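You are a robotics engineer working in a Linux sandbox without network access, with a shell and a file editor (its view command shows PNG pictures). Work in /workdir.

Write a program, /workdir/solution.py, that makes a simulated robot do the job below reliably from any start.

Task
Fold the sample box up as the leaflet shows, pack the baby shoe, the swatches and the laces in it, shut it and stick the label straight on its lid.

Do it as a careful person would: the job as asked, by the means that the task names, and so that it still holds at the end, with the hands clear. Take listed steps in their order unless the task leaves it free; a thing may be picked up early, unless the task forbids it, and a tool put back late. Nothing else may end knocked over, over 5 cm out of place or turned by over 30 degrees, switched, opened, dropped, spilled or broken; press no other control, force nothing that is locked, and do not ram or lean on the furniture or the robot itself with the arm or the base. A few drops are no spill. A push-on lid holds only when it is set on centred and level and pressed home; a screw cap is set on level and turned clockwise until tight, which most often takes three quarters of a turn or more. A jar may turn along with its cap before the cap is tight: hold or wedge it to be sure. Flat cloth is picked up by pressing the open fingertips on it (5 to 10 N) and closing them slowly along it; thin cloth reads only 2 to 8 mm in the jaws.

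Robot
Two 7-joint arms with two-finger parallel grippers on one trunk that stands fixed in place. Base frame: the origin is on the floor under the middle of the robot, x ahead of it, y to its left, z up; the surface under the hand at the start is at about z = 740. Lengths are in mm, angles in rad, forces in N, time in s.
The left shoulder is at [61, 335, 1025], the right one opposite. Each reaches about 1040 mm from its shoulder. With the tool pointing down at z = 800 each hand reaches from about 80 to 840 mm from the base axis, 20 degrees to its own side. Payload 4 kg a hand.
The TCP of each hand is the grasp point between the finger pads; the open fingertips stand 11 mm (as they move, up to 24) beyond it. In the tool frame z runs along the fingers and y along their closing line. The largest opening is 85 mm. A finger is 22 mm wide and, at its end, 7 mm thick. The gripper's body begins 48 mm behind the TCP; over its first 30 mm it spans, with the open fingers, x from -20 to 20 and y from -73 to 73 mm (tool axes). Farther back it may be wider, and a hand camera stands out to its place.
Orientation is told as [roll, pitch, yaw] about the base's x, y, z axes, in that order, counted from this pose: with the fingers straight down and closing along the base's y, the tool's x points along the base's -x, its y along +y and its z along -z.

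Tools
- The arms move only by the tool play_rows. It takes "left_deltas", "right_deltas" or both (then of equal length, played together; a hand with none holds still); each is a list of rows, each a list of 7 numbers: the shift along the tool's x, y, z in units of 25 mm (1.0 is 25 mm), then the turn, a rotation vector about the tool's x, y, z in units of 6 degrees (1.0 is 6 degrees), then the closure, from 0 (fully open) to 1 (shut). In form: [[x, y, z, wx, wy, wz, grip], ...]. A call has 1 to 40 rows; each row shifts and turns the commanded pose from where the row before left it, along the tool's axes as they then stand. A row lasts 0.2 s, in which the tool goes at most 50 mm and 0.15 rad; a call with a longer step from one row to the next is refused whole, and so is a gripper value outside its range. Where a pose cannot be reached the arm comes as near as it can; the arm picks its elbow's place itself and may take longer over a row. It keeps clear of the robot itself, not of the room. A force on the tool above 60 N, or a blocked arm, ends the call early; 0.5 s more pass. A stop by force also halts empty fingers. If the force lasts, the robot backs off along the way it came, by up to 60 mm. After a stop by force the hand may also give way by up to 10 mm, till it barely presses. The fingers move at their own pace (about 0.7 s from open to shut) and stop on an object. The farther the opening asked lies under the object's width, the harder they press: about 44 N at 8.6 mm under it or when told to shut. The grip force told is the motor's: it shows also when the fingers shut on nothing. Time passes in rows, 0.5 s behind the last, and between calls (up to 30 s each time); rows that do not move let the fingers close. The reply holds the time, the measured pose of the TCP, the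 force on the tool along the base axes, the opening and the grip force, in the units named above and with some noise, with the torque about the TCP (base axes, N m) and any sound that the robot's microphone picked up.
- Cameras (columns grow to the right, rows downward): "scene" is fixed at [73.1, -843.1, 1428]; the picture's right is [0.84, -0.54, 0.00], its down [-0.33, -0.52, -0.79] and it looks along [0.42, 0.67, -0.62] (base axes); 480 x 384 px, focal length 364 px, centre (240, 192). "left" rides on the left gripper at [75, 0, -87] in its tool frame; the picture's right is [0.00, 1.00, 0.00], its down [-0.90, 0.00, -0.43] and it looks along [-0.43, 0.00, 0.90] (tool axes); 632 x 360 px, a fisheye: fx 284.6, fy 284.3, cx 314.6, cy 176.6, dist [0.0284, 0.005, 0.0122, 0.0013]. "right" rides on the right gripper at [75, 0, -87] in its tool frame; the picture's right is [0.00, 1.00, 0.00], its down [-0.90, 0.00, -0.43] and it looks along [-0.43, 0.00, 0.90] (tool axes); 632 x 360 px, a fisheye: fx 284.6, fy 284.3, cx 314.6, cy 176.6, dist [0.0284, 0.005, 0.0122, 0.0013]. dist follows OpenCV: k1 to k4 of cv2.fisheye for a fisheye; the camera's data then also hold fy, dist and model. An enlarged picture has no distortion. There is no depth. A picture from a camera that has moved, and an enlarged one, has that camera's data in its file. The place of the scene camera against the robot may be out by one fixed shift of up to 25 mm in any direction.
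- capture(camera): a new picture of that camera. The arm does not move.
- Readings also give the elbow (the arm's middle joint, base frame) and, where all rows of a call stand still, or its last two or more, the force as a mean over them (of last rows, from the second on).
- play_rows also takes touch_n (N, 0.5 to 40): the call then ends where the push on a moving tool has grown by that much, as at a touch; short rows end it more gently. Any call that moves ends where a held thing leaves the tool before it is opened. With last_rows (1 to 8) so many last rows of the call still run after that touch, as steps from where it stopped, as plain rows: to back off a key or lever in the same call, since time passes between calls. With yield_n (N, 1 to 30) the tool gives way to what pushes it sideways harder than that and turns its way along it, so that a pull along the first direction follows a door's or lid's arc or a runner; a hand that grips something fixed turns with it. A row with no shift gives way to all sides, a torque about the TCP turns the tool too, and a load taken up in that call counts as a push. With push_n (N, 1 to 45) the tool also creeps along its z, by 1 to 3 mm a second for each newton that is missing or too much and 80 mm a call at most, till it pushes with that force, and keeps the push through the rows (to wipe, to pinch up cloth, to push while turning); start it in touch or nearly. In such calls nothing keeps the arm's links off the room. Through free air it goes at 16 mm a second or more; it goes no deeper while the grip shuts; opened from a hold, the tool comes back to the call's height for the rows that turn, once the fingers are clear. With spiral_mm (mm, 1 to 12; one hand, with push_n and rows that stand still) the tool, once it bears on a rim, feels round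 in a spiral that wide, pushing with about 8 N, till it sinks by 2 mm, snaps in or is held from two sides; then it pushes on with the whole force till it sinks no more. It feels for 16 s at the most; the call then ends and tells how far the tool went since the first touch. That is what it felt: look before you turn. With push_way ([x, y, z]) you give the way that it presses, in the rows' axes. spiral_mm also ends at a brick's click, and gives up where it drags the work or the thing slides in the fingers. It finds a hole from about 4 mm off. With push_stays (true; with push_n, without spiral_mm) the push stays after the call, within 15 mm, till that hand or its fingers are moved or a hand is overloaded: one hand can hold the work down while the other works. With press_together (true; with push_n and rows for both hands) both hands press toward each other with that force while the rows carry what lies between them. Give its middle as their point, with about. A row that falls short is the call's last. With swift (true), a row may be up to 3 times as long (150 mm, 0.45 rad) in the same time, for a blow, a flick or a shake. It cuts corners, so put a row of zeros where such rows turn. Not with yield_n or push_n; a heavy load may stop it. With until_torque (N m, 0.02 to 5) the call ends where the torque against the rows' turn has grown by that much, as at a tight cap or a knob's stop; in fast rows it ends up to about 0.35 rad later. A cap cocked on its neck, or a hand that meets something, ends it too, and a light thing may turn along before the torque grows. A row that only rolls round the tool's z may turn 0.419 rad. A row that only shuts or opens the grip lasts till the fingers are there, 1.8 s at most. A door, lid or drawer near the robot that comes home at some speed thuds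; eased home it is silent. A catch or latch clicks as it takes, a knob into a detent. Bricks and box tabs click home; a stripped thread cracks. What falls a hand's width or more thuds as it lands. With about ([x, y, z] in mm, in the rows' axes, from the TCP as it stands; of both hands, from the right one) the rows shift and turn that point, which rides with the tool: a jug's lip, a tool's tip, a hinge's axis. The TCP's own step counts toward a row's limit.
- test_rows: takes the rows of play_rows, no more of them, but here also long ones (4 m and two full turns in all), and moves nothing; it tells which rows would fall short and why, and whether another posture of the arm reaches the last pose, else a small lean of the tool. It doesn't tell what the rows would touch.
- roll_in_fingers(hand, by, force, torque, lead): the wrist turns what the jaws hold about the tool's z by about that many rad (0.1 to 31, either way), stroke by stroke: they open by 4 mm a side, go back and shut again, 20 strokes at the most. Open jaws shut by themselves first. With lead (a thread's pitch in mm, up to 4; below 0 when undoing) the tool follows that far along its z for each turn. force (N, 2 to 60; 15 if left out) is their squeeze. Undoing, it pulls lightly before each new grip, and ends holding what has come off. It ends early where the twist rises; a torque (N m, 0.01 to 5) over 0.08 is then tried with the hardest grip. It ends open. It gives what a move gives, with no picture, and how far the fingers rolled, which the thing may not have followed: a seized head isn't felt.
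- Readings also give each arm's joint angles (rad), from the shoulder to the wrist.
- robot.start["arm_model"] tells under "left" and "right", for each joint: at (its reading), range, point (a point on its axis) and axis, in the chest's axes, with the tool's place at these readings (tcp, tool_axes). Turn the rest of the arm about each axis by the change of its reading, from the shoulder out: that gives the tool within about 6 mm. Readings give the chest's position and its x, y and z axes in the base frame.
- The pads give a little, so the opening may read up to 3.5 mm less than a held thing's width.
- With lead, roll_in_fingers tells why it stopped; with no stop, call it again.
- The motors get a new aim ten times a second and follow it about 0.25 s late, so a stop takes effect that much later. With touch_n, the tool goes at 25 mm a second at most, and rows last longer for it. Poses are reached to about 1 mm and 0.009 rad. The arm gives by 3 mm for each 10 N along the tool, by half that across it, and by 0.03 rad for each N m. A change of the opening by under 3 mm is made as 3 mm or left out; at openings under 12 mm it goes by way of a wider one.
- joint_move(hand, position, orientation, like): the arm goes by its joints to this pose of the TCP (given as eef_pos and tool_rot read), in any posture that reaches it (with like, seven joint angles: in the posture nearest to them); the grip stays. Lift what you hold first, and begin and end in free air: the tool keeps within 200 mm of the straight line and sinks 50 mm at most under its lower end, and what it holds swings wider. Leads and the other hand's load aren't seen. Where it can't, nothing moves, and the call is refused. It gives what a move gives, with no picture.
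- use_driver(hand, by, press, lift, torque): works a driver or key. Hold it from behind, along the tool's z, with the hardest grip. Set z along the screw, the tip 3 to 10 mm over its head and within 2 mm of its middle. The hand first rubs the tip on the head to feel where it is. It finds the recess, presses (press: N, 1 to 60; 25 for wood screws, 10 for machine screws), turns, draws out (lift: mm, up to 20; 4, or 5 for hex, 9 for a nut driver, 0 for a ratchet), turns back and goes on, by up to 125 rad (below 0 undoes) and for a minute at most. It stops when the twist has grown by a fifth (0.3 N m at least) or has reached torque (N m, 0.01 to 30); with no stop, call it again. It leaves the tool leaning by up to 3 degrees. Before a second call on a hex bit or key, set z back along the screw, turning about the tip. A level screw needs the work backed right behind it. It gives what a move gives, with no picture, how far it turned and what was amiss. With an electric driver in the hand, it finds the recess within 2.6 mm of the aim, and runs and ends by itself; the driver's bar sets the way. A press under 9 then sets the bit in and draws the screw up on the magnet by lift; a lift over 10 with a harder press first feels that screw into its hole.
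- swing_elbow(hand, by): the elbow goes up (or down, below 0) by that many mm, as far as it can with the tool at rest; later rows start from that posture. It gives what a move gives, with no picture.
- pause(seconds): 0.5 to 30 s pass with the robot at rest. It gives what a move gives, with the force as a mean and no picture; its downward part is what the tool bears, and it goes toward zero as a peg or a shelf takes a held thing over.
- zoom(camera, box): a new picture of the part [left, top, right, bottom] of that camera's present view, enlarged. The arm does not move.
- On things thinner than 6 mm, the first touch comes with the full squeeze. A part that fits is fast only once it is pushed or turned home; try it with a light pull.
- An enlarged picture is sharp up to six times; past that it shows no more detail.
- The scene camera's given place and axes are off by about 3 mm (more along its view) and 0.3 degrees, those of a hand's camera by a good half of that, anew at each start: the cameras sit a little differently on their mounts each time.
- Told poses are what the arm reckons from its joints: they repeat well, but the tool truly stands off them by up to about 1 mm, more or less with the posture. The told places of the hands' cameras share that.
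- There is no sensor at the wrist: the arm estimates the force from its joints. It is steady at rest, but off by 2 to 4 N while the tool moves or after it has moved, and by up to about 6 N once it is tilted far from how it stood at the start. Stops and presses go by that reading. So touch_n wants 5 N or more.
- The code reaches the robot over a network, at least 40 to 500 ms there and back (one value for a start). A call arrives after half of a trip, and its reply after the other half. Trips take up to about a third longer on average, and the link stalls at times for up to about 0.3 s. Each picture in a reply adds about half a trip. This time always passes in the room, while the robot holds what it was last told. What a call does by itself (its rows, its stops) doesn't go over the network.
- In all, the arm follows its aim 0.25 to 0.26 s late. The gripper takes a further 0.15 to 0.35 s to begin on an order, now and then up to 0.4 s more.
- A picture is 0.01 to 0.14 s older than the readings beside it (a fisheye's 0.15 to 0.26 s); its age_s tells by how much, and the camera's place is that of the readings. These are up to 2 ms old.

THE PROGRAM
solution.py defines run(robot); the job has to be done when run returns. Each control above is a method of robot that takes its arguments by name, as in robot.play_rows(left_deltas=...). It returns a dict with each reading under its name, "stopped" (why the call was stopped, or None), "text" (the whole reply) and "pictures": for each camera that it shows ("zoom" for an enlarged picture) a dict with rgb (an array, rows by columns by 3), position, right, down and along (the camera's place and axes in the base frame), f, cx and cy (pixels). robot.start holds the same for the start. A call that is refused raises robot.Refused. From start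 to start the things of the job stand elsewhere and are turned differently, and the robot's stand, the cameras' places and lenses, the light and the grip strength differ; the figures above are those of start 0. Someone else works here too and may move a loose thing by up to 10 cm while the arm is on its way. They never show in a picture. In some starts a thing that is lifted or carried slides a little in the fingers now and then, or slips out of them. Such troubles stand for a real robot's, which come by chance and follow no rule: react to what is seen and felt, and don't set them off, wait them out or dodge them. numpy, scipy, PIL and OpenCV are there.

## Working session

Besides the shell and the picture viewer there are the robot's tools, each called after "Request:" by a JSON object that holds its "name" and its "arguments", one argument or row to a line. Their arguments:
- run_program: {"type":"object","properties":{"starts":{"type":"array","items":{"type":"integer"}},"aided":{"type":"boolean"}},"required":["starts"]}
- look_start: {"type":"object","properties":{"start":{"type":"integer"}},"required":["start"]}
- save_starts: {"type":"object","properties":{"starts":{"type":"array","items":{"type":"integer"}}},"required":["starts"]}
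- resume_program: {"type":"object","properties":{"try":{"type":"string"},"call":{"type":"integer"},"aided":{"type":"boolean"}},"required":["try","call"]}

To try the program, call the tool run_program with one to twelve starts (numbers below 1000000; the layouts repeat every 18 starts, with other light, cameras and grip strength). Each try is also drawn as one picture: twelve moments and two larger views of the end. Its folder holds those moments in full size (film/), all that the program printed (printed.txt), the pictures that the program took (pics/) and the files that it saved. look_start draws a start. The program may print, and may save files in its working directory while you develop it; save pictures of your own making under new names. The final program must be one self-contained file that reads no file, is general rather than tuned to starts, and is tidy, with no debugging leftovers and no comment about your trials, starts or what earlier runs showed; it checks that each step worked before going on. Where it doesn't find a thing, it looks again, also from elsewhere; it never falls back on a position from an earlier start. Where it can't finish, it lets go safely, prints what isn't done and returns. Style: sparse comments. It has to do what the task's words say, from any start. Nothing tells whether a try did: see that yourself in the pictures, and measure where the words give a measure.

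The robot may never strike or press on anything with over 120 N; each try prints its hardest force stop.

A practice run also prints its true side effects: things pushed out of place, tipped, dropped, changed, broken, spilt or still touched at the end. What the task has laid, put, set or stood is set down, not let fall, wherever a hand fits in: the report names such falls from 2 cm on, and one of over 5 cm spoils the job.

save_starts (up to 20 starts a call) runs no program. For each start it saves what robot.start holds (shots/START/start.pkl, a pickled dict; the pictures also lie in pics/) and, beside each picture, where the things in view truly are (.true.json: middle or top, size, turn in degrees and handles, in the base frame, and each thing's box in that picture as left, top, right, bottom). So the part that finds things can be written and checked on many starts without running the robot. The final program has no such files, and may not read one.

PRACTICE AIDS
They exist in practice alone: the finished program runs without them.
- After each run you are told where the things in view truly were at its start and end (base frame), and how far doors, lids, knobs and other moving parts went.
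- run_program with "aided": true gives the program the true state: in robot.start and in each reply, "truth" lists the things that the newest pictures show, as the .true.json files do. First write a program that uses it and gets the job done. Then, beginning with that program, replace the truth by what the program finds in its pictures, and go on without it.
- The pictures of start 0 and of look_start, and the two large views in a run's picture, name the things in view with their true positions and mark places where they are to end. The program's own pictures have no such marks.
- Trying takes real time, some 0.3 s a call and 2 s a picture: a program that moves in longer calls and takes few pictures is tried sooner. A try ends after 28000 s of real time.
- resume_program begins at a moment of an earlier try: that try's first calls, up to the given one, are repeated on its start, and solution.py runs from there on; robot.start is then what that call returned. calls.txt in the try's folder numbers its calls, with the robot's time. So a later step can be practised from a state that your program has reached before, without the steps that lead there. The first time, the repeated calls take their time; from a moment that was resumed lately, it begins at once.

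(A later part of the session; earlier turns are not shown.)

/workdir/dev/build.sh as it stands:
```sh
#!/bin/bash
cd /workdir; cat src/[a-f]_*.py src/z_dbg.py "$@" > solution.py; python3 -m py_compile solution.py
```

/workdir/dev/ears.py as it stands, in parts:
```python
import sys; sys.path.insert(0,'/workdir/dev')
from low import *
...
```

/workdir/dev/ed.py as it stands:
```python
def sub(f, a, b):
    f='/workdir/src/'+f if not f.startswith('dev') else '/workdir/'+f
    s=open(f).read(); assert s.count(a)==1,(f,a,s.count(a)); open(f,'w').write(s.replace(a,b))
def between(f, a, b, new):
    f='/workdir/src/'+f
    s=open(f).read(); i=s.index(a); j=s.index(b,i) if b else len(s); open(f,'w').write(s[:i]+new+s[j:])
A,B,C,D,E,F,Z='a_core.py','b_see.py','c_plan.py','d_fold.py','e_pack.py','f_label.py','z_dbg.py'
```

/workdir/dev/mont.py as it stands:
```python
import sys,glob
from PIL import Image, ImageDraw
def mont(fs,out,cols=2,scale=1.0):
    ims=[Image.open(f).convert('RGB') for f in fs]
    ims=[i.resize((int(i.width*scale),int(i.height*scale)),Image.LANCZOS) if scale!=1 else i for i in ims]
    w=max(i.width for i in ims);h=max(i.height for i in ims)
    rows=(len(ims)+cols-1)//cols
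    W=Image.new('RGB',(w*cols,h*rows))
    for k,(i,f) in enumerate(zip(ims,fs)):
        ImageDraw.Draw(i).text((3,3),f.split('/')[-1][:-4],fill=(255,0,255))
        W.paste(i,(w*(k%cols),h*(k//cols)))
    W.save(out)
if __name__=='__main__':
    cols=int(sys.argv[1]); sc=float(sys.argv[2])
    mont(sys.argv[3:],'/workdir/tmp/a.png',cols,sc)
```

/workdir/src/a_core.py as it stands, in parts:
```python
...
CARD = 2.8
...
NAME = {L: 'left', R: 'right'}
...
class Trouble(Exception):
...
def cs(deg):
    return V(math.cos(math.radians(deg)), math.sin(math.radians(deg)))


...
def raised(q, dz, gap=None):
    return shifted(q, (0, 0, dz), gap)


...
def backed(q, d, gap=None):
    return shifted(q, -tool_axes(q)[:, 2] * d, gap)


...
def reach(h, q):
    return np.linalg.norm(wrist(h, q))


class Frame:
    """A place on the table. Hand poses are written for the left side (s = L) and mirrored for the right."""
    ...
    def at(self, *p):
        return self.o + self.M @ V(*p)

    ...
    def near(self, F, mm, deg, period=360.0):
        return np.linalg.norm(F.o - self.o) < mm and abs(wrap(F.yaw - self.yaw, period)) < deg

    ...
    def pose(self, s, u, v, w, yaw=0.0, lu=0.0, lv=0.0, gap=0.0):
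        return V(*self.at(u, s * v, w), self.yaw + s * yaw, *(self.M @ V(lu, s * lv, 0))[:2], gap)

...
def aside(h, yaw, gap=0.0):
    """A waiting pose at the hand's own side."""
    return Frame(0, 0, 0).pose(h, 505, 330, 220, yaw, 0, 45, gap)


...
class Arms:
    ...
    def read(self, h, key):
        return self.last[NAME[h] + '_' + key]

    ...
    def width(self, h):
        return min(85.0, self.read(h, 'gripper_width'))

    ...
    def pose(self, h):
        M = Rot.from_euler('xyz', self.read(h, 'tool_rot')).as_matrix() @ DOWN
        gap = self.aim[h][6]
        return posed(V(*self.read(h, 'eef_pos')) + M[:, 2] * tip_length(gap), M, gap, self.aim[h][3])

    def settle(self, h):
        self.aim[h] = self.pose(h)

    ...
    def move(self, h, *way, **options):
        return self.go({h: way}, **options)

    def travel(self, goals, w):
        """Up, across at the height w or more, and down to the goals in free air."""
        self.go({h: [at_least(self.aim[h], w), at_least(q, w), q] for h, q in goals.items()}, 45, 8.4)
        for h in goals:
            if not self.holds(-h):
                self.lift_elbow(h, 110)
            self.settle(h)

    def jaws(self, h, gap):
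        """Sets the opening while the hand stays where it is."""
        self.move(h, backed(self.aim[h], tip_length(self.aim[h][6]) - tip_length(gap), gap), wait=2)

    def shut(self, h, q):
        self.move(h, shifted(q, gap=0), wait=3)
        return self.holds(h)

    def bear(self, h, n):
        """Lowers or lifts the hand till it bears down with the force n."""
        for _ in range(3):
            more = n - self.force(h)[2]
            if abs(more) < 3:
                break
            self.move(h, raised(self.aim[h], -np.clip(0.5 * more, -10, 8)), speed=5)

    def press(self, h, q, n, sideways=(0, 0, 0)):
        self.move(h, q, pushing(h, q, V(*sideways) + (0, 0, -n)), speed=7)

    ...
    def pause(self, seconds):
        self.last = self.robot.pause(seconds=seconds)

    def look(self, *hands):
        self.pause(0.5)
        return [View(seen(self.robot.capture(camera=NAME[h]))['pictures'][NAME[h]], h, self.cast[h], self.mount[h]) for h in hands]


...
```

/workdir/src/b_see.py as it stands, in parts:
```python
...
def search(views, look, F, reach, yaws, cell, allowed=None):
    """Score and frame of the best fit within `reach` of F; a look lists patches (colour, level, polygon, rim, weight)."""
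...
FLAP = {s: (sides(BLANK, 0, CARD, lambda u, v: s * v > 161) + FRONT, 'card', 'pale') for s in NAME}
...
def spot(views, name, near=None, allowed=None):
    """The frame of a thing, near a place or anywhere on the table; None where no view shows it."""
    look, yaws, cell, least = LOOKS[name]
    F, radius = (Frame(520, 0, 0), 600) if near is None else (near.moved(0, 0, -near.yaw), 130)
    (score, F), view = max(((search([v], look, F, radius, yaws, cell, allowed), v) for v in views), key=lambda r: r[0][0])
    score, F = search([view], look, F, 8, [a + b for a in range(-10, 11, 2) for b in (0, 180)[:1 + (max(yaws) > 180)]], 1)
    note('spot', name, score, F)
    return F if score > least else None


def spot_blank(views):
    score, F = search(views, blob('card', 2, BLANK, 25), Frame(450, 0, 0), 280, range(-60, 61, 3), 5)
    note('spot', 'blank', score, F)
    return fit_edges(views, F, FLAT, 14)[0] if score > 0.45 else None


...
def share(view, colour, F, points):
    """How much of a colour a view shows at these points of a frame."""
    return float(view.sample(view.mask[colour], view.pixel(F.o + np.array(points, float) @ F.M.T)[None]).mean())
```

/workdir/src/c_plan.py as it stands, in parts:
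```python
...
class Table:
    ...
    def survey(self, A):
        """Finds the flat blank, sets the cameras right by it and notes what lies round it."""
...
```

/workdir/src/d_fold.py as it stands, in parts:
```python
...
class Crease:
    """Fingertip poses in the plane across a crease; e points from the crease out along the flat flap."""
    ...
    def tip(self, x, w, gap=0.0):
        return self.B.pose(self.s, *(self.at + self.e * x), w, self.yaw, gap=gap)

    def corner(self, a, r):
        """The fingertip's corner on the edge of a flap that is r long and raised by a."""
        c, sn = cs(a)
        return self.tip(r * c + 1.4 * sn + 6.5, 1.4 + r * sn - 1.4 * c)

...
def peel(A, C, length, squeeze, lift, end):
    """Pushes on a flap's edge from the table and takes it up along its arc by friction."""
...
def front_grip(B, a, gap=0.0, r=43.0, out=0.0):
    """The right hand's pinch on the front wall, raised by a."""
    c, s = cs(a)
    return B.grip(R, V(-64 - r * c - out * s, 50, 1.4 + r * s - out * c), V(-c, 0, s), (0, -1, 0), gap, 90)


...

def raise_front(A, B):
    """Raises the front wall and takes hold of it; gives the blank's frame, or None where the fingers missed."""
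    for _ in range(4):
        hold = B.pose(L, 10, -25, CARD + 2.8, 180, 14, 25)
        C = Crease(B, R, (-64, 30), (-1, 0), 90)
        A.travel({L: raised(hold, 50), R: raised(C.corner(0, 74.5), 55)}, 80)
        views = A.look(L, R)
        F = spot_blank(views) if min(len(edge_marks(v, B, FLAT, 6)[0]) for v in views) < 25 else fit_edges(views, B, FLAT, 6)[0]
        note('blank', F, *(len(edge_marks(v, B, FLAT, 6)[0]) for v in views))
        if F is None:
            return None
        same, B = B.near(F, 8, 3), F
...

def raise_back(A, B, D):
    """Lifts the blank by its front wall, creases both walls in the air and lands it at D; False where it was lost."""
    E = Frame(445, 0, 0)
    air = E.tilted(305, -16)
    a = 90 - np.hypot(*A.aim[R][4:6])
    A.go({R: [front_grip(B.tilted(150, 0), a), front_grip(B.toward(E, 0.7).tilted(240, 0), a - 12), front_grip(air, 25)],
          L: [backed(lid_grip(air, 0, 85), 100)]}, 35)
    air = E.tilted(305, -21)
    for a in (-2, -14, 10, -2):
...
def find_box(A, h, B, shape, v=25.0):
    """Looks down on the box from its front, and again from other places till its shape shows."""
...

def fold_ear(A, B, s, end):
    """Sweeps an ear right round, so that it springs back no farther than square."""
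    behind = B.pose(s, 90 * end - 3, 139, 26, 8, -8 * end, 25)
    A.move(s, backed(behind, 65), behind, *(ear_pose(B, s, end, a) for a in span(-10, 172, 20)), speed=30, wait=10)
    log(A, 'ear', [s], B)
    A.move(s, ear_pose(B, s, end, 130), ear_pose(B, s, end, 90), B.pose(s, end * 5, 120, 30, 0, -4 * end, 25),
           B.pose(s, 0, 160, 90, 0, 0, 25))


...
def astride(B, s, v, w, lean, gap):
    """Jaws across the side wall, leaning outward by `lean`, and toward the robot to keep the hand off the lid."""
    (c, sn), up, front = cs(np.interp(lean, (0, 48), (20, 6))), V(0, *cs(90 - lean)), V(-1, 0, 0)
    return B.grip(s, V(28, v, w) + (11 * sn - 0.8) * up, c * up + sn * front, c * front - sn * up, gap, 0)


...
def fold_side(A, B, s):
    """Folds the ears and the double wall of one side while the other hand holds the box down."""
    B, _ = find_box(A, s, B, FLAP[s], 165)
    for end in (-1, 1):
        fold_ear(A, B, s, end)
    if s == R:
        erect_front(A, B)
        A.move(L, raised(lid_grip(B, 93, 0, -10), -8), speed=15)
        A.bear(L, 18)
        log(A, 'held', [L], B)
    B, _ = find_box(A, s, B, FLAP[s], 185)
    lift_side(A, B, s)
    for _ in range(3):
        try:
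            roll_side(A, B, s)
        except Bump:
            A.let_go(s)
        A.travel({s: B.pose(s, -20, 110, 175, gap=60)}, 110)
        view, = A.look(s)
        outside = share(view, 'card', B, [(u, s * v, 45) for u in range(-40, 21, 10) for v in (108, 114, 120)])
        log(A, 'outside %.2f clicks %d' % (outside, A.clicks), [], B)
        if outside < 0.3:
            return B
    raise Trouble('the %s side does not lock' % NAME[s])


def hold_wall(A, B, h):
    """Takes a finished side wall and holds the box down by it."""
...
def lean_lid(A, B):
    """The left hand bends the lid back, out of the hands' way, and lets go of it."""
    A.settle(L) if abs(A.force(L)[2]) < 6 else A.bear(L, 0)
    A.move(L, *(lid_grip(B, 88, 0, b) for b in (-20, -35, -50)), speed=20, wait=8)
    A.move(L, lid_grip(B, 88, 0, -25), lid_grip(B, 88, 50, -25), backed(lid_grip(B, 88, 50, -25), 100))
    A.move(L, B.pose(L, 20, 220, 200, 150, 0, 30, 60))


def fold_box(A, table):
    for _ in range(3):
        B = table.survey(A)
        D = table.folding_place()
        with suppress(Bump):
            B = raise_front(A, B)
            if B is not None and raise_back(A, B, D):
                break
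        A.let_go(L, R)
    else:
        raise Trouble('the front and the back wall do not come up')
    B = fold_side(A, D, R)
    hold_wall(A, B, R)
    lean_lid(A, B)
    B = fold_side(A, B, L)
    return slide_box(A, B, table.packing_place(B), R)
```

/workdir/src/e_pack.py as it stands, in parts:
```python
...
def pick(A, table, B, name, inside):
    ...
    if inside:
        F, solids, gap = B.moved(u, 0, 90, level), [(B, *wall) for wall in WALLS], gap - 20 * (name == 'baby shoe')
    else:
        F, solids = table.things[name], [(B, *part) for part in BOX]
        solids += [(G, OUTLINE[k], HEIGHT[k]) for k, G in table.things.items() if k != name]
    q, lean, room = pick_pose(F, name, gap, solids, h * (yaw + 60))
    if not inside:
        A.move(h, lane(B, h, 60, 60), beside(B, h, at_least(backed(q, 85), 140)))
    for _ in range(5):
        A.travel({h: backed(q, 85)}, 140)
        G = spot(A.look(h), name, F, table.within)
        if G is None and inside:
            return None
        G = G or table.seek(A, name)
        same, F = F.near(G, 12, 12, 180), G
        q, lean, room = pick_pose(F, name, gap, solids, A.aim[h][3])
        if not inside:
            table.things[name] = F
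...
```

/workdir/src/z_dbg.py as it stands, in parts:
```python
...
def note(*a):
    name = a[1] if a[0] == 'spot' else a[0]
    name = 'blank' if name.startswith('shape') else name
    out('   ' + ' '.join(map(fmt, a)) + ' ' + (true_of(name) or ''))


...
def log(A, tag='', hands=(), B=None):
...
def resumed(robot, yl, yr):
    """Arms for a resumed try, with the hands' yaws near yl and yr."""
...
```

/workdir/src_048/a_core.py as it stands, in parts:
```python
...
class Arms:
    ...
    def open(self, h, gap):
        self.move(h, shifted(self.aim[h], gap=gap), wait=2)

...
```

```bash
cd /workdir; python3 - <<'EOF'
import glob,re,math
rows=[]
for d in sorted(glob.glob('runs/049_start*')+glob.glob('runs/059_start*')+glob.glob('runs/064_start*')):
    n=int(d.split('start')[1])
    L=open(d+'/log.txt').read().split('\n')
    t='';ang={}
    for i,l in enumerate(L):
        for k,v in re.findall(r' ([RL][TI])(-?\d+)',l): ang[k]=v
        if l.startswith('down'): t='%d(%d) %s'%(n,n%18,l.split()[2][0]); S=l.split()[2][0].upper()
        if not t: continue
        if 'heard' in l: t+=' C%d@%s'%(l.count('click'),l.split()[1][1:])
        if l.startswith('pressed'):
            u,v,w=map(float,re.search(r'\[(\S+) (\S+) (\S+)\]',l).groups()); bv=float(re.search(r'box\S+?,(\S+?),',l).group(1))
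            f=re.search(r'f\[(\S+) (\S+) (\S+)\]',l).groups()
            t+=' P%s[%.1f %.1f f%s,%s T%s]'%(l.split()[1][1:],abs(v-bv),w,f[1],f[2],ang[S+'T'])
        if l.startswith('loose'): t+=' L%s:%s'%(l.split()[1][1:],ang[S+'T'])
        if l.startswith('outside'): rows.append((t.count('P'),t)); t=''
for r in sorted(rows): print(r[1])
EOF
```

```text
418(4) l C2@254 P254[90.5 7.2 f5,40 T80] L256:80
419(5) l C2@270 P271[89.7 6.9 f2,42 T82] L274:82
422(8) l C2@251 P251[90.4 6.4 f6,42 T81] L253:81
424(10) l P277[90.4 7.4 f1,43 T78] C2@280 L280:78
182(2) l P259[89.9 7.7 f7,34 T75] L262:75 C2@264 P269[89.9 6.8 f5,44 T87] L272:87
183(3) l P260[89.3 7.3 f11,40 T76] L263:74 C2@264 P268[89.8 6.5 f13,43 T86] L271:86
190(10) l P276[88.8 8.2 f0,42 T70] L278:63 P285[90.3 7.4 f2,40 T79] C2@287 L287:79
201(3) l P270[90.4 7.2 f13,44 T78] L272:76 C2@274 P281[90.3 6.1 f14,41 T88] L283:88
209(11) l P319[90.4 7.9 f5,41 T72] L321:72 C2@324 P331[90.0 6.9 f4,43 T87] L334:87
215(17) l P249[90.7 8.6 f6,42 T61] L251:59 P257[89.9 6.8 f6,40 T78] C2@259 L259:78
316(10) l P256[89.9 7.7 f2,42 T72] L258:67 C2@265 P266[90.0 6.9 f-0,44 T82] L268:82
328(4) l P281[90.1 8.0 f6,40 T71] L284:68 P292[90.3 6.9 f6,45 T79] C2@295 L295:79
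350(8) l P286[89.8 8.4 f6,40 T70] L289:67 C2@298 P298[88.9 6.9 f10,40 T82] L301:82
365(5) r P158[90.0 8.3 f-8,53 T70] L160:70 C2@163 P168[90.2 7.1 f-5,40 T87] L170:87
369(9) l P257[91.0 7.4 f3,41 T75] L259:75 C2@261 P265[90.1 6.4 f5,39 T87] L268:87
373(13) l P314[88.8 8.0 f6,40 T73] L317:71 C2@319 P324[88.4 6.8 f7,39 T86] L326:86
393(15) l P267[90.0 8.0 f7,41 T75] L269:72 C2@272 P278[89.6 6.6 f5,37 T89] L280:89
416(2) l P257[90.4 7.8 f3,42 T74] L259:71 C2@261 P266[90.5 6.2 f5,45 T87] L268:87
417(3) l P277[90.3 6.7 f7,40 T76] L279:73 C2@281 P287[90.1 5.9 f8,40 T86] L289:86
417(3) r P169[89.4 8.0 f-4,42 T71] L171:71 C2@173 P178[89.8 6.7 f-4,44 T87] L181:87
418(4) r P155[90.2 8.0 f-2,42 T70] L157:66 C2@164 P164[91.0 6.9 f-5,36 T80] L167:80
421(7) l P279[89.1 7.5 f4,42 T70] L281:64 C2@288 P288[90.3 6.9 f6,42 T82] L290:82
422(8) r P152[90.0 8.2 f-5,41 T69] L154:65 P160[89.9 7.2 f-6,44 T78] C2@163 L163:78
423(9) l P258[90.2 7.4 f7,44 T76] L260:73 C2@262 P267[90.9 6.5 f7,42 T88] L270:88
423(9) r P157[88.9 8.0 f-7,41 T70] L160:64 C2@168 P168[89.7 6.8 f-6,45 T82] L170:82
424(10) r P164[90.7 8.5 f-9,41 T67] L167:64 C2@176 P176[90.9 6.7 f-13,41 T81] L179:81
425(11) r P174[89.3 9.2 f-13,44 T63] L176:63 P186[88.8 8.0 f-9,45 T78] C2@189 L189:78
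182(2) r P152[90.6 8.0 f-13,43 T70] L155:67 P162[90.3 7.5 f-8,34 T73] L165:73 C2@166 P171[90.1 6.5 f-9,40 T87] L173:87
183(3) r P154[89.8 8.8 f-1,42 T65] L157:65 P162[89.9 8.1 f-1,44 T70] L164:68 P169[90.0 8.0 f-4,41 T72] L171:72 C2@174
185(5) l P278[90.7 8.5 f8,42 T66] L280:64 P287[90.9 7.5 f9,44 T73] L289:73 C2@291 P296[90.9 6.5 f10,42 T87] L299:87
185(5) r P162[89.8 8.7 f-5,40 T68] L165:65 P172[89.0 8.0 f-1,40 T70] L174:67 P183[88.9 7.4 f-4,40 T77] L185:77 C2@187
190(10) l P323[88.9 8.1 f-3,42 T70] L325:64 P332[90.5 7.7 f0,44 T75] L334:75 C2@336 P340[90.7 6.7 f1,42 T87] L343:87
190(10) r P167[90.6 7.7 f-10,40 T67] L170:64 P176[89.6 6.9 f-10,44 T70] L179:65 C2@186 P186[90.4 6.0 f-10,41 T82] L188:82
190(10) r P216[90.5 7.8 f-9,42 T68] L219:64 P225[90.7 7.4 f-11,43 T70] L227:70 P234[90.3 7.3 f-9,44 T73] L236:73 C2@238
201(3) r P160[89.2 8.2 f-3,41 T69] L162:67 P168[89.3 7.8 f-6,44 T71] L171:71 C2@173 P177[89.5 6.8 f-6,42 T88] L180:88
206(8) l P282[89.7 8.5 f9,41 T71] L285:67 P292[89.2 7.8 f8,43 T75] L295:75 C2@297 P303[89.6 6.5 f8,43 T88] L305:88
206(8) r P164[89.4 9.8 f-5,41 T60] L166:58 P174[89.3 8.0 f-7,42 T70] L177:68 P185[89.0 8.1 f-5,41 T73] L187:73 C2@189
207(9) l P278[89.4 8.0 f2,39 T71] L280:66 P287[89.1 8.1 f5,41 T71] L289:67 P298[89.0 7.6 f3,46 T73] L300:73 C2@302
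207(9) r P165[89.1 8.8 f-7,43 T66] L167:64 P174[90.0 8.0 f-9,41 T70] L176:68 P185[89.6 7.6 f-8,43 T74] L188:74 C2@190
209(11) r P187[90.6 8.0 f-10,40 T70] L190:67 P198[90.5 7.8 f-5,44 T73] L201:73 C2@204 P209[91.0 6.5 f-7,41 T87] L212:87
211(13) l P266[90.1 8.5 f8,43 T68] L270:65 P276[89.7 8.1 f9,40 T71] L279:66 P285[90.0 7.9 f9,40 T72] L288:72 C2@290
211(13) r P159[90.5 8.2 f-3,43 T69] L161:65 P166[90.7 8.2 f-3,40 T70] L169:66 P176[90.9 7.7 f-4,38 T78] L178:78 C2@180
212(14) l P308[90.3 8.3 f4,42 T72] L311:68 P316[89.6 8.0 f7,41 T72] L319:68 P326[89.9 8.1 f8,43 T74] L329:74 C2@330
212(14) r P152[89.7 9.0 f-8,41 T66] L154:61 P161[89.4 8.4 f-5,41 T70] L164:67 P171[90.2 8.1 f-7,42 T70] L173:66
212(14) r P199[90.4 8.6 f-2,43 T69] L201:65 P209[91.0 8.2 f-8,49 T71] L212:69 P220[91.0 8.4 f-6,40 T72] L222:72 C2@223
213(15) l P269[90.3 7.7 f7,42 T72] L272:68 P279[91.0 7.8 f6,41 T72] L281:72 C2@283 P289[90.9 6.3 f5,46 T87] L292:87
213(15) r P159[90.0 8.9 f-6,41 T69] L162:66 P170[89.7 8.0 f-5,41 T73] L172:73 C2@174 P179[89.9 7.2 f-7,42 T87] L182:87
215(17) r P148[89.6 9.2 f-4,44 T61] L150:61 P156[89.8 8.1 f-4,43 T70] L158:67 C2@164 P164[89.7 7.1 f-6,41 T81] L166:81
301(13) l P270[89.4 8.1 f9,40 T69] L272:66 P278[89.5 7.6 f9,42 T72] L281:68 P288[89.6 7.3 f10,40 T77] L291:77 C2@294
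301(13) r P158[90.3 8.7 f-4,43 T66] L160:62 P167[90.3 7.8 f-6,44 T72] L169:72 C2@171 P176[90.4 6.6 f-3,40 T89] L179:89
302(14) l P293[90.9 8.1 f9,44 T70] L296:67 P303[89.9 7.9 f9,40 T72] L306:72 P313[89.5 7.8 f6,42 T72] L315:72 C2@317
302(14) r P171[90.1 9.1 f-6,41 T65] L174:62 P182[90.3 7.8 f-6,41 T70] L185:66 P194[89.6 8.1 f-6,35 T72] L196:72 C2@198
316(10) r P151[90.1 8.1 f-9,43 T69] L153:67 P159[90.0 7.7 f-5,41 T72] L161:72 C2@163 P169[89.9 6.4 f-5,39 T88] L171:88
328(4) r P166[89.9 8.7 f-4,42 T67] L169:64 P176[90.7 8.2 f-5,44 T70] L178:68 P185[90.2 8.0 f-4,40 T73] L188:73 C2@190
350(8) r P166[88.7 10.2 f-7,41 T60] L169:57 P177[89.8 8.7 f-9,42 T70] L180:66 P187[90.1 7.8 f-6,40 T76] L190:76 C2@192
365(5) l P262[89.5 8.0 f6,42 T71] L264:68 P271[89.8 7.7 f10,42 T72] L274:72 C2@276 P280[89.8 6.8 f6,40 T87] L283:87
369(9) r P150[90.2 8.8 f-9,40 T63] L152:59 P159[90.3 7.8 f-6,44 T70] L162:68 P168[90.1 7.4 f-8,41 T76] L171:76 C2@172
373(13) r P159[90.5 8.4 f-6,43 T69] L161:67 P167[89.9 7.9 f-5,44 T70] L171:68 P176[89.9 8.0 f-7,44 T70] L179:66
373(13) r P205[90.1 8.1 f-6,43 T70] L207:66 P212[90.8 7.8 f-6,39 T72] L215:72 C2@217 P221[90.8 6.4 f-5,39 T87] L223:87
381(3) l P288[89.6 7.9 f7,43 T71] L291:66 P298[89.6 7.8 f7,40 T72] L301:68 P308[90.5 7.5 f8,42 T72] L310:72 C2@313
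381(3) r P168[91.0 7.9 f-9,44 T70] L171:68 P178[90.5 7.5 f-5,41 T73] L181:73 C2@183 P187[90.3 6.4 f-5,40 T88] L190:88
393(15) r P157[90.5 8.5 f-9,42 T69] L159:64 P167[90.3 7.5 f-7,36 T76] L170:74 C2@172 P177[90.9 7.0 f-4,41 T87] L179:87
416(2) r P150[89.2 8.6 f-4,41 T69] L153:66 P160[89.9 7.6 f-5,44 T77] L162:77 C2@165 P170[89.5 6.7 f-3,42 T88] L173:88
419(5) r P157[91.2 7.9 f-6,41 T70] L160:67 P168[91.3 7.7 f-6,41 T73] L170:73 C2@172 P177[91.1 6.4 f-8,43 T88] L180:88
420(6) l P293[89.6 8.0 f2,41 T71] L296:67 P301[90.0 8.3 f1,42 T71] L303:71 C2@305 P309[90.5 6.8 f4,43 T88] L312:88
420(6) r P190[88.7 8.5 f-7,44 T66] L193:63 P199[88.8 7.6 f-7,40 T75] L201:75 C2@203 P207[89.0 6.8 f-8,41 T87] L209:87
421(7) r P162[89.8 8.4 f-5,43 T68] L164:66 P172[89.0 7.9 f-8,43 T69] L174:72 C2@176 P181[89.8 6.4 f-8,44 T88] L184:88
425(11) l P289[89.4 8.4 f2,40 T69] L292:65 P300[89.9 8.0 f4,40 T72] L302:72 C2@304 P312[89.6 6.8 f8,43 T87] L315:87
426(12) l P254[90.2 8.4 f6,40 T70] L256:66 P263[90.1 7.7 f8,37 T75] L265:72 C2@267 P272[89.8 6.6 f8,40 T88] L274:88
426(12) r P150[89.6 8.2 f-10,42 T68] L153:64 P159[89.4 7.2 f-6,44 T73] L162:73 C2@164 P168[89.9 6.5 f-10,40 T88] L170:88
```

```bash
cd /workdir; python3 - <<'EOF'
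import sys; sys.path.insert(0,'/workdir/dev')
from ed import *
between(D,"def raise_front(A, B):","def raise_back",'''def raise_front(A, B, edge):
    """Raises the front wall and takes hold of it; gives the blank's frame, or None where the fingers missed."""
    # The wall is pushed away from the place where its edge crosses the table's.
    v = max((30, 50, 68), key=lambda v: min(abs(B.at(-133.5, -v, 0)[0] - edge), 12) - v / 30)
    place = lambda B: (B.pose(L, 10, 5 - v, CARD + 2.8, 180, 14, 25), Crease(B, R, (-64, v), (-1, 0), 90))
    hold, C = place(B)
    for _ in range(4):
        A.travel({L: raised(hold, 50), R: raised(C.corner(0, 74.5), 55)}, 80)
        F = spot_blank(A.look(L, R), 0.3)
        note('blank', F, v)
        if F is None:
            return None
        same, B = B.near(F, 8, 3), F
        hold, C = place(B)
        if same:
            break
    A.travel({L: raised(hold, 6), R: raised(C.corner(0, 74.5), 6)}, 0)
    A.press(L, hold, 26, 6 * C.out)
    a = next((a for a in range(64, 86, 2) if reach(R, front_grip(B, a)) > 275), 86)
    peel(A, C, 67.5, lambda a: 13 - a / 14, 3.5, 82)
    A.pause(2)
    catch = front_grip(B, a, 80, 33, max(0, 68 * cs(a - 36)[1] - 34))
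    A.move(R, C.tip(45, 80), backed(catch, 55), catch, speed=25)
    A.move(R, front_grip(B, a, 44, 38), speed=10, wait=1)
    caught = A.shut(R, front_grip(B, a)) and A.width(R) < 4.4
    log(A, 'pinched %d' % a, [R], B)
    if not caught:
        A.jaws(R, 30)
        A.move(R, backed(A.aim[R], 50))
    A.move(L, backed(hold, 60), aside(L, 220))
    return B if caught else None


''')
sub(B,'''def spot_blank(views):''','''def spot_blank(views, least=0.45):''')
sub(B,"if score > 0.45 else None","if score > least else None")
sub(D,"""    for _ in range(3):
        B = table.survey(A)""","""    for _ in range(5):
        B = table.survey(A)""")
sub(D,"B = raise_front(A, B)","B = raise_front(A, B, table.edge)")
sub(D,'''def fold_ear(A, B, s, end):
    """Sweeps an ear right round, so that it springs back no farther than square."""
    behind = B.pose(s, 90 * end - 3, 139, 26, 8, -8 * end, 25)''','''def fold_ear(A, B, s, end, slant=0):
    """Sweeps an ear right round, so that it springs back no farther than square; its wall may slant outward."""
    behind = B.pose(s, (90 + 0.8 * slant) * end - 3, 139, 26, 8, (slant - 8) * end, 25)''')
sub(D,'''    B, _ = find_box(A, s, B, FLAP[s], 185)
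    lift_side''','''    for slant in (15, 28, None):
        B, view = find_box(A, s, B, FLAP[s], 185)
        if share(view, 'card', B, [(u, s * v, 0) for u in range(76, 97, 4) for v in range(104, 129, 4)]) < 0.4:
            break
        if slant is None:
            raise Trouble('the %s back ear does not fold in' % NAME[s])
        fold_ear(A, B, s, 1, slant)
    lift_side''')
sub(D,"""        for _ in range(3):
            A.move(s, astride(B, s, 88, 3, 0, 15), speed=3)""","""        for _ in range(4):
            A.move(s, astride(B, s, 88, 3, 0, 15), speed=3)""")
EOF
sed -n '66,76p' runs/064_start420/calls.txt; grep -n 'spot shape' runs/064_start420/log.txt | head -3
cat > dev/t_420.py <<'EOF'


def run(robot):
    A = resumed(robot, 270, -90)
    A.aim[L][6] = 0
    A.settle(L)
    A.aim[L][2] -= 8
    A.move(L, A.aim[L])
    B = fold_side(A, Frame(465, 20, 0), R)
    hold_wall(A, B, R)
    lean_lid(A, B)
    B = fold_side(A, B, L)
    log(A, 'end', [L, R], B)
EOF
dev/build.sh dev/t_420.py
```

```text
66 150.0 s play_rows
67 151.1 s pause
68 151.2 s capture
69 152.8 s play_rows
70 153.9 s pause
71 154.0 s capture
72 156.0 s play_rows
73 158.0 s play_rows
74 161.6 s play_rows
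75 164.0 s play_rows
76 165.4 s play_rows
28:   spot shape 1.0 0.70 (449.7,13.3,1.4) T(454,14,0)
33:   spot shape 1.1 0.74 (424.8,6.9,3.5) T(432,8,1)
34:   spot shape 0.7 0.78 (433.7,7.2,0.9) T(432,8,1)
```

```bash
cd /workdir; sed -n '46,60p' runs/064_start420/calls.txt | tr '\n' ';'
```

```text
46 110.4 s play_rows;47 111.6 s play_rows;48 112.6 s play_rows;49 113.8 s play_rows;50 114.8 s play_rows;51 117.9 s play_rows;52 118.9 s play_rows;53 122.1 s play_rows;54 123.2 s pause;55 123.3 s capture;56 129.8 s play_rows;57 131.3 s play_rows;58 137.3 s play_rows;59 139.3 s play_rows;60 142.7 s play_rows;
```

Request:
{"name": "resume_program", "arguments": {
  "try": "064_start420",
  "call": 52,
  "aided": true
}}

```text
start 420: the program crashed; ended at 314 s after 106 calls; force stops 0; side effects: sample box right side is still touched; sample box right inner is still touched; picture: runs/065_start420/film.png
truly, at the start (base frame, mm): sample box middle [490.0, -49.0, 741.0], turned -69.0 degrees; baby shoe middle [459.0, -343.0, 762.0], turned 76.0 degrees; sample box inside top [493.0, -48.0, 743.0], turned -69.0 degrees; swatches middle [716.0, -307.0, 748.0], turned 154.0 degrees; laces middle [569.0, 400.0, 749.0], turned 6.0 degrees; label middle [738.0, 260.0, 815.0], turned -95.0 degrees; sample box left back ear middle [537.0, 96.0, 741.0], turned to 0.0 degrees (shut 90.0, open 0.0); sample box left inner wall middle [416.0, 138.0, 741.0], turned to 0.0 degrees (shut 90.0, open 0.0); sample box left wall top middle [430.0, 104.0, 741.0], turned to 0.0 degrees (shut 90.0, open 0.0); sample box left outer wall middle [443.0, 69.0, 741.0], turned to 0.0 degrees (shut 90.0, open 0.0); sample box left lid wing middle [633.0, 122.0, 741.0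], turned to 0.0 degrees (shut 90.0, open 0.0); sample box back wall middle [581.0, -14.0, 741.0], turned to -0.0 degrees (shut 90.0, open 0.0); sample box right front ear middle [443.0, -195.0, 741.0], turned to -0.0 degrees (shut 90.0, open 0.0); sample box right inner wall middle [563.0, -237.0, 741.0], turned to 0.0 degrees (shut 90.0, open 0.0); sample box right wall top middle [550.0, -203.0, 741.0], turned to 0.0 degrees (shut 90.0, open 0.0); sample box right outer wall middle [536.0, -168.0, 741.0], turned to 0.0 degrees (shut 90.0, open 0.0)
truly, at the end (base frame, mm): sample box middle [407.0, 7.0, 741.0], turned -89.0 degrees; baby shoe middle [459.0, -343.0, 762.0], turned 76.0 degrees; sample box inside top [411.0, 7.0, 743.0], turned -89.0 degrees; swatches middle [716.0, -307.0, 748.0], turned 154.0 degrees; laces middle [569.0, 400.0, 749.0], turned 6.0 degrees; label middle [738.0, 260.0, 815.0], turned -95.0 degrees; sample box right wall top middle [408.0, -83.0, 810.0], turned to 85.4 degrees (shut 90.0, open 0.0); sample box right inner wall middle [408.0, -80.0, 776.0], turned to 95.0 degrees (shut 90.0, open 0.0); sample box right outer wall middle [409.0, -87.0, 776.0], turned to 90.0 degrees (shut 90.0, open 0.0); sample box right front ear middle [372.0, -84.0, 775.0], turned to 89.6 degrees (shut 90.0, open 0.0); sample box right back ear middle [503.0, -110.0, 754.0], turned to -1.8 degrees (shut 90.0, open 0.0); sample box front wall middle [342.0, 5.0, 775.0], turned to 88.1 degrees (shut 90.0, open 0.0); sample box back wall middle [502.0, 8.0, 756.0], turned to 24.3 degrees (shut 90.0, open 0.0); sample box right lid wing middle [594.0, -98.0, 792.0], turned to 0.1 degrees (shut 90.0, open 0.0); sample box left front ear middle [369.0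, 94.0, 775.0], turned to 94.4 degrees (shut 90.0, open 0.0); sample box left inner wall middle [403.0, 208.0, 742.0], turned to -0.1 degrees (shut 90.0, open 0.0)
truly, parts that move: sample box left back ear turns from 90 (shut) to 0 (open) degrees: 0 at the start, -1.6 to 0 on the way, -1.6 at the end; sample box left inner wall turns from 90 (shut) to 0 (open) degrees: 0 at the start, -0.1 to 0 on the way, -0.1 at the end; sample box left wall top turns from 90 (shut) to 0 (open) degrees: 0 at the start, -0.2 to 0 on the way, -0.1 at the end; sample box left outer wall turns from 90 (shut) to 0 (open) degrees: 0 at the start, 0 to 0.5 on the way, 0.1 at the end; sample box left lid wing turns from 90 (shut) to 0 (open) degrees: 0 at the start, -3 to 3.2 on the way, -0.8 at the end; sample box back wall turns from 90 (shut) to 0 (open) degrees: -0 at the start, -3.4 to 121.7 on the way, 24.3 at the end; sample box right front ear turns from 90 (shut) to 0 (open) degrees: -0 at the start, -0 to 161.5 on the way, 89.6 at the end; sample box right inner wall turns from 90 (shut) to 0 (open) degrees: 0 at the start, -0.1 to 131.8 on the way, 95 at the end
Traceback (most recent call last):
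  File "solution.py", line 1550, in run
    B = fold_side(A, B, L)
  File "solution.py", line 991, in fold_side
    raise Trouble('the %s back ear does not fold in' % NAME[s])
<run_path>.Trouble: the left back ear does not fold in
```

```bash
cd /workdir; grep -v spot runs/065_start420/log.txt | sed -E 's/ e-?[0-9]+ j\S+//g' | cut -c1-170
```

```text
box t124 box8,2,-1/0 B73 Lid-5
ear t131 r[-46.2 -46.9 13.2] d[-0 1 1] f[2 -2 1] box-2,5,-2/0 F73 B68 Lid-0 RFe162
ear t138 r[46.7 -46.0 13.4] d[-0 -0 1] f[0 -4 0] box-6,4,-1/0 B62 Lid5 RFe89 RBe-4
held t150 l[75.5 62.9 163.5] d[-2 -1 -12] f[1 1 17] w2.6 box-18,-2,-0/0 F79 B75 Lid8
box t156 box1,3,0/0
push -4.0 t161 r[-0.7 -236.6 0.0] d[-0 5 -1] f[0 -9 3] l[94.7 68.8 163.4] d[-1 -1 -12] f[3 0 17] w3.3 box1,3,0/0
peeled t164 r[-1.6 -173.5 62.4] d[0 1 -2] f[-3 -4 6] box-0,6,0/0 Lid10 RT9 RI78
hem t168 r[0.4 -185.2 41.4] d[-0 -2 -0] f[-0 1 -1] w3.3 box-2,3,0/0 RT6 RI56
let go t173 r[0.8 -158.0 142.3] d[-1 0 -0] f[1 -2 -0] w39.9 box-4,2,1/0 Lid14 RBe-11 RO40 RT2 RI36
astride t178 r[27.2 -93.8 84.5] d[1 0 -1] f[1 -5 1] w62.0 box-5,2,0/0 B69 RBe-14 RO70 RT9 RI64
level t182 r[29.3 -75.9 60.8] d[-1 -7 -11] f[-1 1 16] w39.6 box-5,2,1/0 B64 Lid20 RFe97 RBe-10 RO87 RT-2 RI115
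down t184 r[29.6 -71.7 58.8] d[-2 -16 -20] f[-4 7 30] w38.3 box-5,1,2/0 Lid22 RFe105 RO92 RI117
 !! t186 stopped in row 1 (right hand): the held thing left the tool; the commanded pose is now the measured one
outside 1.00 clicks 0 t193 box-18,-1,0/1 B58 Lid25 RFe88 RO52 RT16 RI73
astride t198 r[28.5 -93.3 83.7] d[-1 -0 -0] f[0 -3 1] w62.4 box-19,0,0/0 RBe-5 RO71
 !! t202 stopped in row 13 (right hand): the held thing left the tool; the commanded pose is now the measured one
level t203 r[29.0 -82.1 50.8] d[-1 -0 -1] f[-0 -2 3] w32.3 box-19,0,0/0 RO88 RT21 RI114
down t205 r[28.9 -85.9 44.2] d[-1 -2 -5] f[-2 -1 12] w17.2 box-19,0,0/0 RT40 RI124
 !! t208 stopped in row 3 (right hand): the held thing left the tool; the commanded pose is now the measured one
pressed t213 r[28.4 -90.3 8.8] d[-0 0 -20] f[-5 -7 42] w9.6 box-19,-1,1/0 B56 Lid28 RT65 RI115
loose t216 r[28.4 -90.7 9.8] d[-0 1 -21] f[0 -2 2] w14.5 box-19,-1,1/0 RT62
pressed t222 r[28.9 -90.2 7.7] d[-1 0 -19] f[-4 -5 42] w9.6 box-19,-1,1/0 RT72 RI108
loose t224 r[27.6 -90.1 9.3] d[0 0 -21] f[2 -3 3] w14.5 box-20,-1,1/0 RT68
pressed t230 r[28.8 -89.7 7.7] d[-1 -0 -20] f[-7 -8 42] w9.6 box-20,-1,1/0 RT73
loose t232 r[28.3 -89.9 8.9] d[-0 -0 -21] f[-0 -2 2] w13.9 box-20,-1,1/0
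 !! t234 heard: click, click
pressed t238 r[29.3 -89.7 6.8] d[-1 -0 -19] f[-5 -8 41] w9.6 box-20,-1,1/0 RT87 RI93
loose t240 r[28.3 -89.7 7.6] d[-0 -0 -19] f[0 -4 2] w13.9 box-21,0,1/0
outside 0.00 clicks 2 t248 box-22,0,0/0
wall held t254 r[-9.7 -89.7 47.3] d[-0 -0 -10] f[-1 -2 19] w9.6 l[93.5 67.1 152.6] d[-0 1 -1] f[1 -4 3] w3.3 box-22,0,0/0 RT85
box t271 box-2,-2,-0/0 F88 B62 Lid-1 RBe-11
ear t277 l[-47.0 46.7 13.6] d[0 -0 0] f[0 -1 -2] box-2,-3,-0/0 LFe171 RBe-9
ear t285 l[45.9 46.1 12.8] d[1 0 1] f[0 -2 -3] box-3,-3,-1/0 B42 LFe94 RBe-4
box t290 box-3,-2,-0/0 Lid-3
ear t297 l[46.9 46.4 13.4] d[-0 -0 1] f[-1 1 0] box-3,-3,-0/0 B29
box t301 box-3,-3,-0/0
ear t309 l[46.8 46.8 12.8] d[-0 -1 1] f[-1 -1 0] box-4,-4,-0/0 B24
box t314 box-3,-2,-1/0
```

```bash
cd /workdir; ls runs/065_start420/pics | tr '\n' ' '; grep 'spot shape' runs/065_start420/log.txt | head -4; f=$(ls runs/065_start420/pics/*right.png | sed -n '3,5p'); python3 dev/mont.py 2 1 $f runs/064_start416/pics/065_right.png
```

```text
071_left.json 071_left.png 072_right.json 072_right.png 077_right.json 077_right.png 094_right.json 094_right.png 097_right.json 097_right.png 119_right.json 119_right.png 160_right.json 160_right.png 173_left.json 173_left.png 181_left.json 181_left.png 187_left.json 187_left.png 192_left.json 192_left.png    spot shape 0.8 0.71 (446.1,11.8,1.3) T(454,14,0)
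   spot shape 0.9 0.73 (417.8,6.3,3.0) T(427,9,1)
   spot shape 0.8 0.75 (426.1,6.2,0.7) T(427,9,1)
   spot shape 0.7 0.80 (411.4,11.4,1.2) T(409,9,1)
```

View /workdir/tmp/a.png

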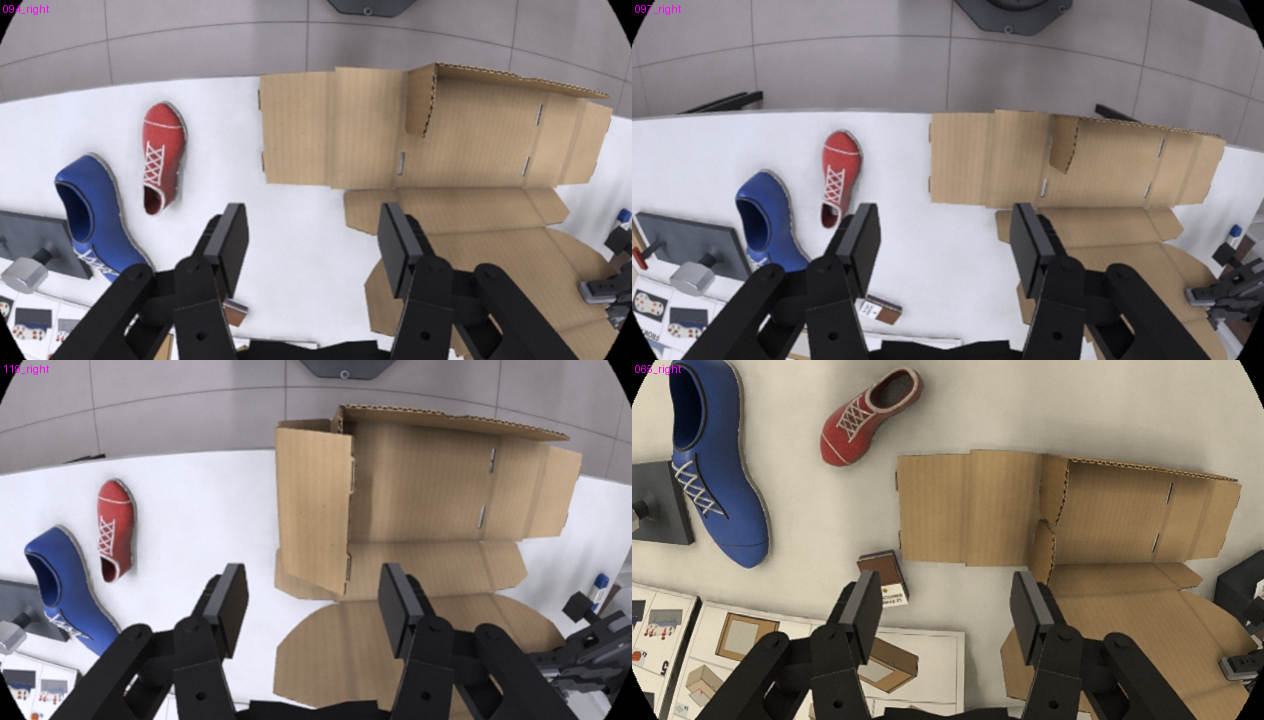

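```bash
cd /workdir; python3 - <<'EOF'
import glob,re,math
for d in sorted(glob.glob('runs/049_start*')+glob.glob('runs/059_start*')+glob.glob('runs/064_start*')):
    n=int(d.split('start')[1])
    L=open(d+'/log.txt').read().split('\n')
    t='';ang={}
    for l in L:
        for k,v in re.findall(r' (B|F|Lid)(-?\d+)',l): ang[k]=v
        b=re.search(r'box(\S+)/(\d+)',l)
        if l.startswith('lid t'): t+=' lid(%s/%s)'%b.groups()
        if l.startswith('carried'): t+=' %s'%ang.get('B')
        if l.startswith(('ear','held')): t+=' %s[B%s F%s %s]'%(l[0],ang['B'],ang['F'],b.group(1))
        if l.startswith('held'): break
    print(n,t)
EOF
```

```text
182  lid(-4,-2,0/22) 27 68 103 134 86 86 e[B88 F78 -1,1,0] e[B88 F78 -1,1,0] h[B92 F84 -1,-1,-1]
183  lid(-4,-1,0/21) 25 68 102 132 85 85 e[B89 F78 -1,1,0] e[B89 F78 -1,1,0] h[B92 F84 -2,-0,0]
185  lid(-2,-1,0/22) 25 68 102 126 84 86 e[B88 F78 -0,-1,0] e[B88 F78 -1,-1,0] h[B92 F84 -1,-2,0]
190  lid(-3,0,0/21) 23 69 103 128 84 86 e[B86 F78 -1,-1,0] e[B86 F78 -1,0,0] h[B92 F84 -1,0,0]
201  lid(-2,-1,0/21) 25 68 103 132 85 85 e[B87 F78 -2,-0,0] e[B87 F78 -2,-0,0] h[B92 F84 -3,-0,0]
206  lid(-4,-1,0/22) 26 70 102 130 85 87 e[B87 F78 -2,2,-1] e[B87 F78 -2,2,-1] h[B92 F84 -3,-2,-1]
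207  lid(-3,-2,0/21) 26 68 102 132 86 86 e[B90 F79 -1,1,1] e[B90 F79 -1,1,-0] h[B90 F85 -1,-3,-0]
209 
211  lid(-4,-1,0/21) 24 66 102 130 84 86 e[B86 F78 -2,2,0] e[B86 F78 -1,2,0] h[B92 F84 -1,-1,0]
212  lid(-4,0,0/21) 26 69 103 131 86 88 e[B88 F78 -1,2,0] e[B88 F78 -1,2,0] h[B92 F84 -2,-1,0]
213  lid(-4,0,0/22) 26 68 102 132 85 85 e[B85 F78 -2,-0,-0] e[B85 F78 -2,-0,-0] h[B92 F84 -2,-0,-0]
215  lid(-3,-1,0/21) 22 67 102 123 83 85 e[B87 F77 -0,1,0] e[B87 F77 -1,1,0] h[B92 F84 -1,-0,0]
190  lid(-3,-1,0/21) 20 68 102 126 82 84 e[B84 F77 -0,-0,0] e[B84 F77 -2,0,0] h[B92 F84 -2,0,0]
209  lid(-4,-2,0/21) 25 67 102 131 85 87 e[B87 F78 0,0,1] e[B87 F78 -1,0,1] h[B92 F84 -0,-3,-0]
301  lid(-1,-2,0/21) 24 67 102 130 84 84 e[B86 F78 -1,2,-0] e[B86 F78 -1,2,1] h[B92 F85 -3,-2,-0]
302  lid(-3,0,0/21) 25 68 102 130 85 85 e[B88 F78 -1,-0,0] e[B88 F78 -1,-0,0] h[B92 F85 -1,-1,0]
316  lid(-5,2,0/21) 26 70 102 131 87 87 e[B89 F77 -2,2,0] e[B89 F77 -2,2,0] h[B92 F84 -2,1,0]
328  lid(-3,-2,0/22) 26 67 102 130 84 87 e[B89 F78 -2,1,0] e[B89 F78 -3,1,0] h[B92 F84 -3,-3,-1]
350  lid(-3,-1,0/21) 25 68 102 131 85 85 e[B85 F78 -1,1,0] e[B85 F78 -2,1,0] h[B92 F84 -2,-1,0]
365  lid(-3,1,0/21) 26 68 102 132 85 85 e[B88 F78 -1,1,0] e[B88 F78 -1,1,0] h[B92 F84 -1,1,0]
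369  lid(-3,-1,0/21) 24 68 102 130 84 86 e[B86 F79 -1,0,-1] e[B86 F79 -2,0,0] h[B92 F84 -1,-1,0]
373 
381  lid(-3,-2,0/22) 25 68 102 131 84 86 e[B89 F78 -1,-1,1] e[B89 F78 -1,-1,1] h[B92 F84 -2,-5,-0]
393  lid(-3,0,0/21) 25 67 103 132 84 86 e[B86 F77 -1,-1,0] e[B86 F77 -1,-1,0] h[B92 F84 -1,-1,0]
373  lid(-3,-1,0/22) 25 69 104 134 87 87 e[B87 F78 -2,1,0] e[B87 F78 -1,1,0] h[B92 F84 -2,-1,0]
416  lid(-5,-1,0/21) 26 69 102 134 87 87 e[B89 F78 -3,2,0] e[B89 F78 -3,2,0] h[B92 F84 -3,0,0]
417  lid(-4,1,0/21) 23 67 102 133 84 84 e[B86 F78 -2,3,0] e[B86 F78 -2,3,0] h[B92 F84 -2,2,0]
418  lid(-3,-2,0/21) 23 68 102 124 81 85 e[B87 F79 -0,1,0] e[B87 F79 -1,0,0] h[B91 F84 -3,-4,0]
419  lid(-4,3,0/22) 26 70 104 132 85 88 e[B88 F78 -1,1,0] e[B88 F78 -0,1,0] h[B92 F84 -1,1,0]
420  lid(-2,-6,0/24) lid(4,-4,0/25) 5 21 93 121 71 73 e[B68 F75 -5,4,-2] e[B62 F75 -10,4,-1] h[B75 F79 -17,-5,-0]
421  lid(-3,0,0/22) 22 68 103 127 84 84 e[B87 F78 -1,-0,-0] e[B87 F78 -2,1,-0] h[B92 F84 -2,-0,-0]
422  lid(-3,-1,0/21) 22 66 102 127 82 82 e[B84 F78 -2,2,0] e[B84 F78 -3,2,0] h[B91 F84 -4,-0,0]
423  lid(-4,-1,0/21) 24 71 103 134 88 88 e[B90 F76 0,0,0] e[B90 F76 -1,0,0] h[B92 F83 -1,-2,0]
424  lid(-3,-1,0/21) 26 68 103 130 85 85 e[B89 F79 -2,-0,0] e[B89 F79 -2,-0,0] h[B92 F84 -1,-1,0]
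425  lid(-3,-2,0/21) 25 68 102 130 85 85 e[B88 F79 -3,-0,0] e[B88 F79 -3,-1,0] h[B92 F85 -3,-2,0]
426  lid(-2,-2,-1/21) 25 67 103 130 84 84 e[B88 F77 1,-1,-0] e[B88 F77 -0,-1,-0] h[B92 F84 -1,-4,-0]
```

```bash
cd /workdir; python3 - <<'EOF'
import sys; sys.path.insert(0,'/workdir/dev')
from ed import *
sub(D,'''        if share(view, 'card', B, [(u, s * v, 0) for u in range(76, 97, 4) for v in range(104, 129, 4)]) < 0.4:
            break
''','''        card, bare = (share(view, c, B, [(u, s * v, 0) for u in range(76, 97, 4) for v in range(104, 145, 4)]) for c in ('card', 'pale'))
        log(A, 'behind %.2f %.2f' % (card, bare), [], B)
        if card < 0.1 + bare / 2:
            break
''')
EOF
dev/build.sh dev/t_420.py
```

```text
(no output)
```

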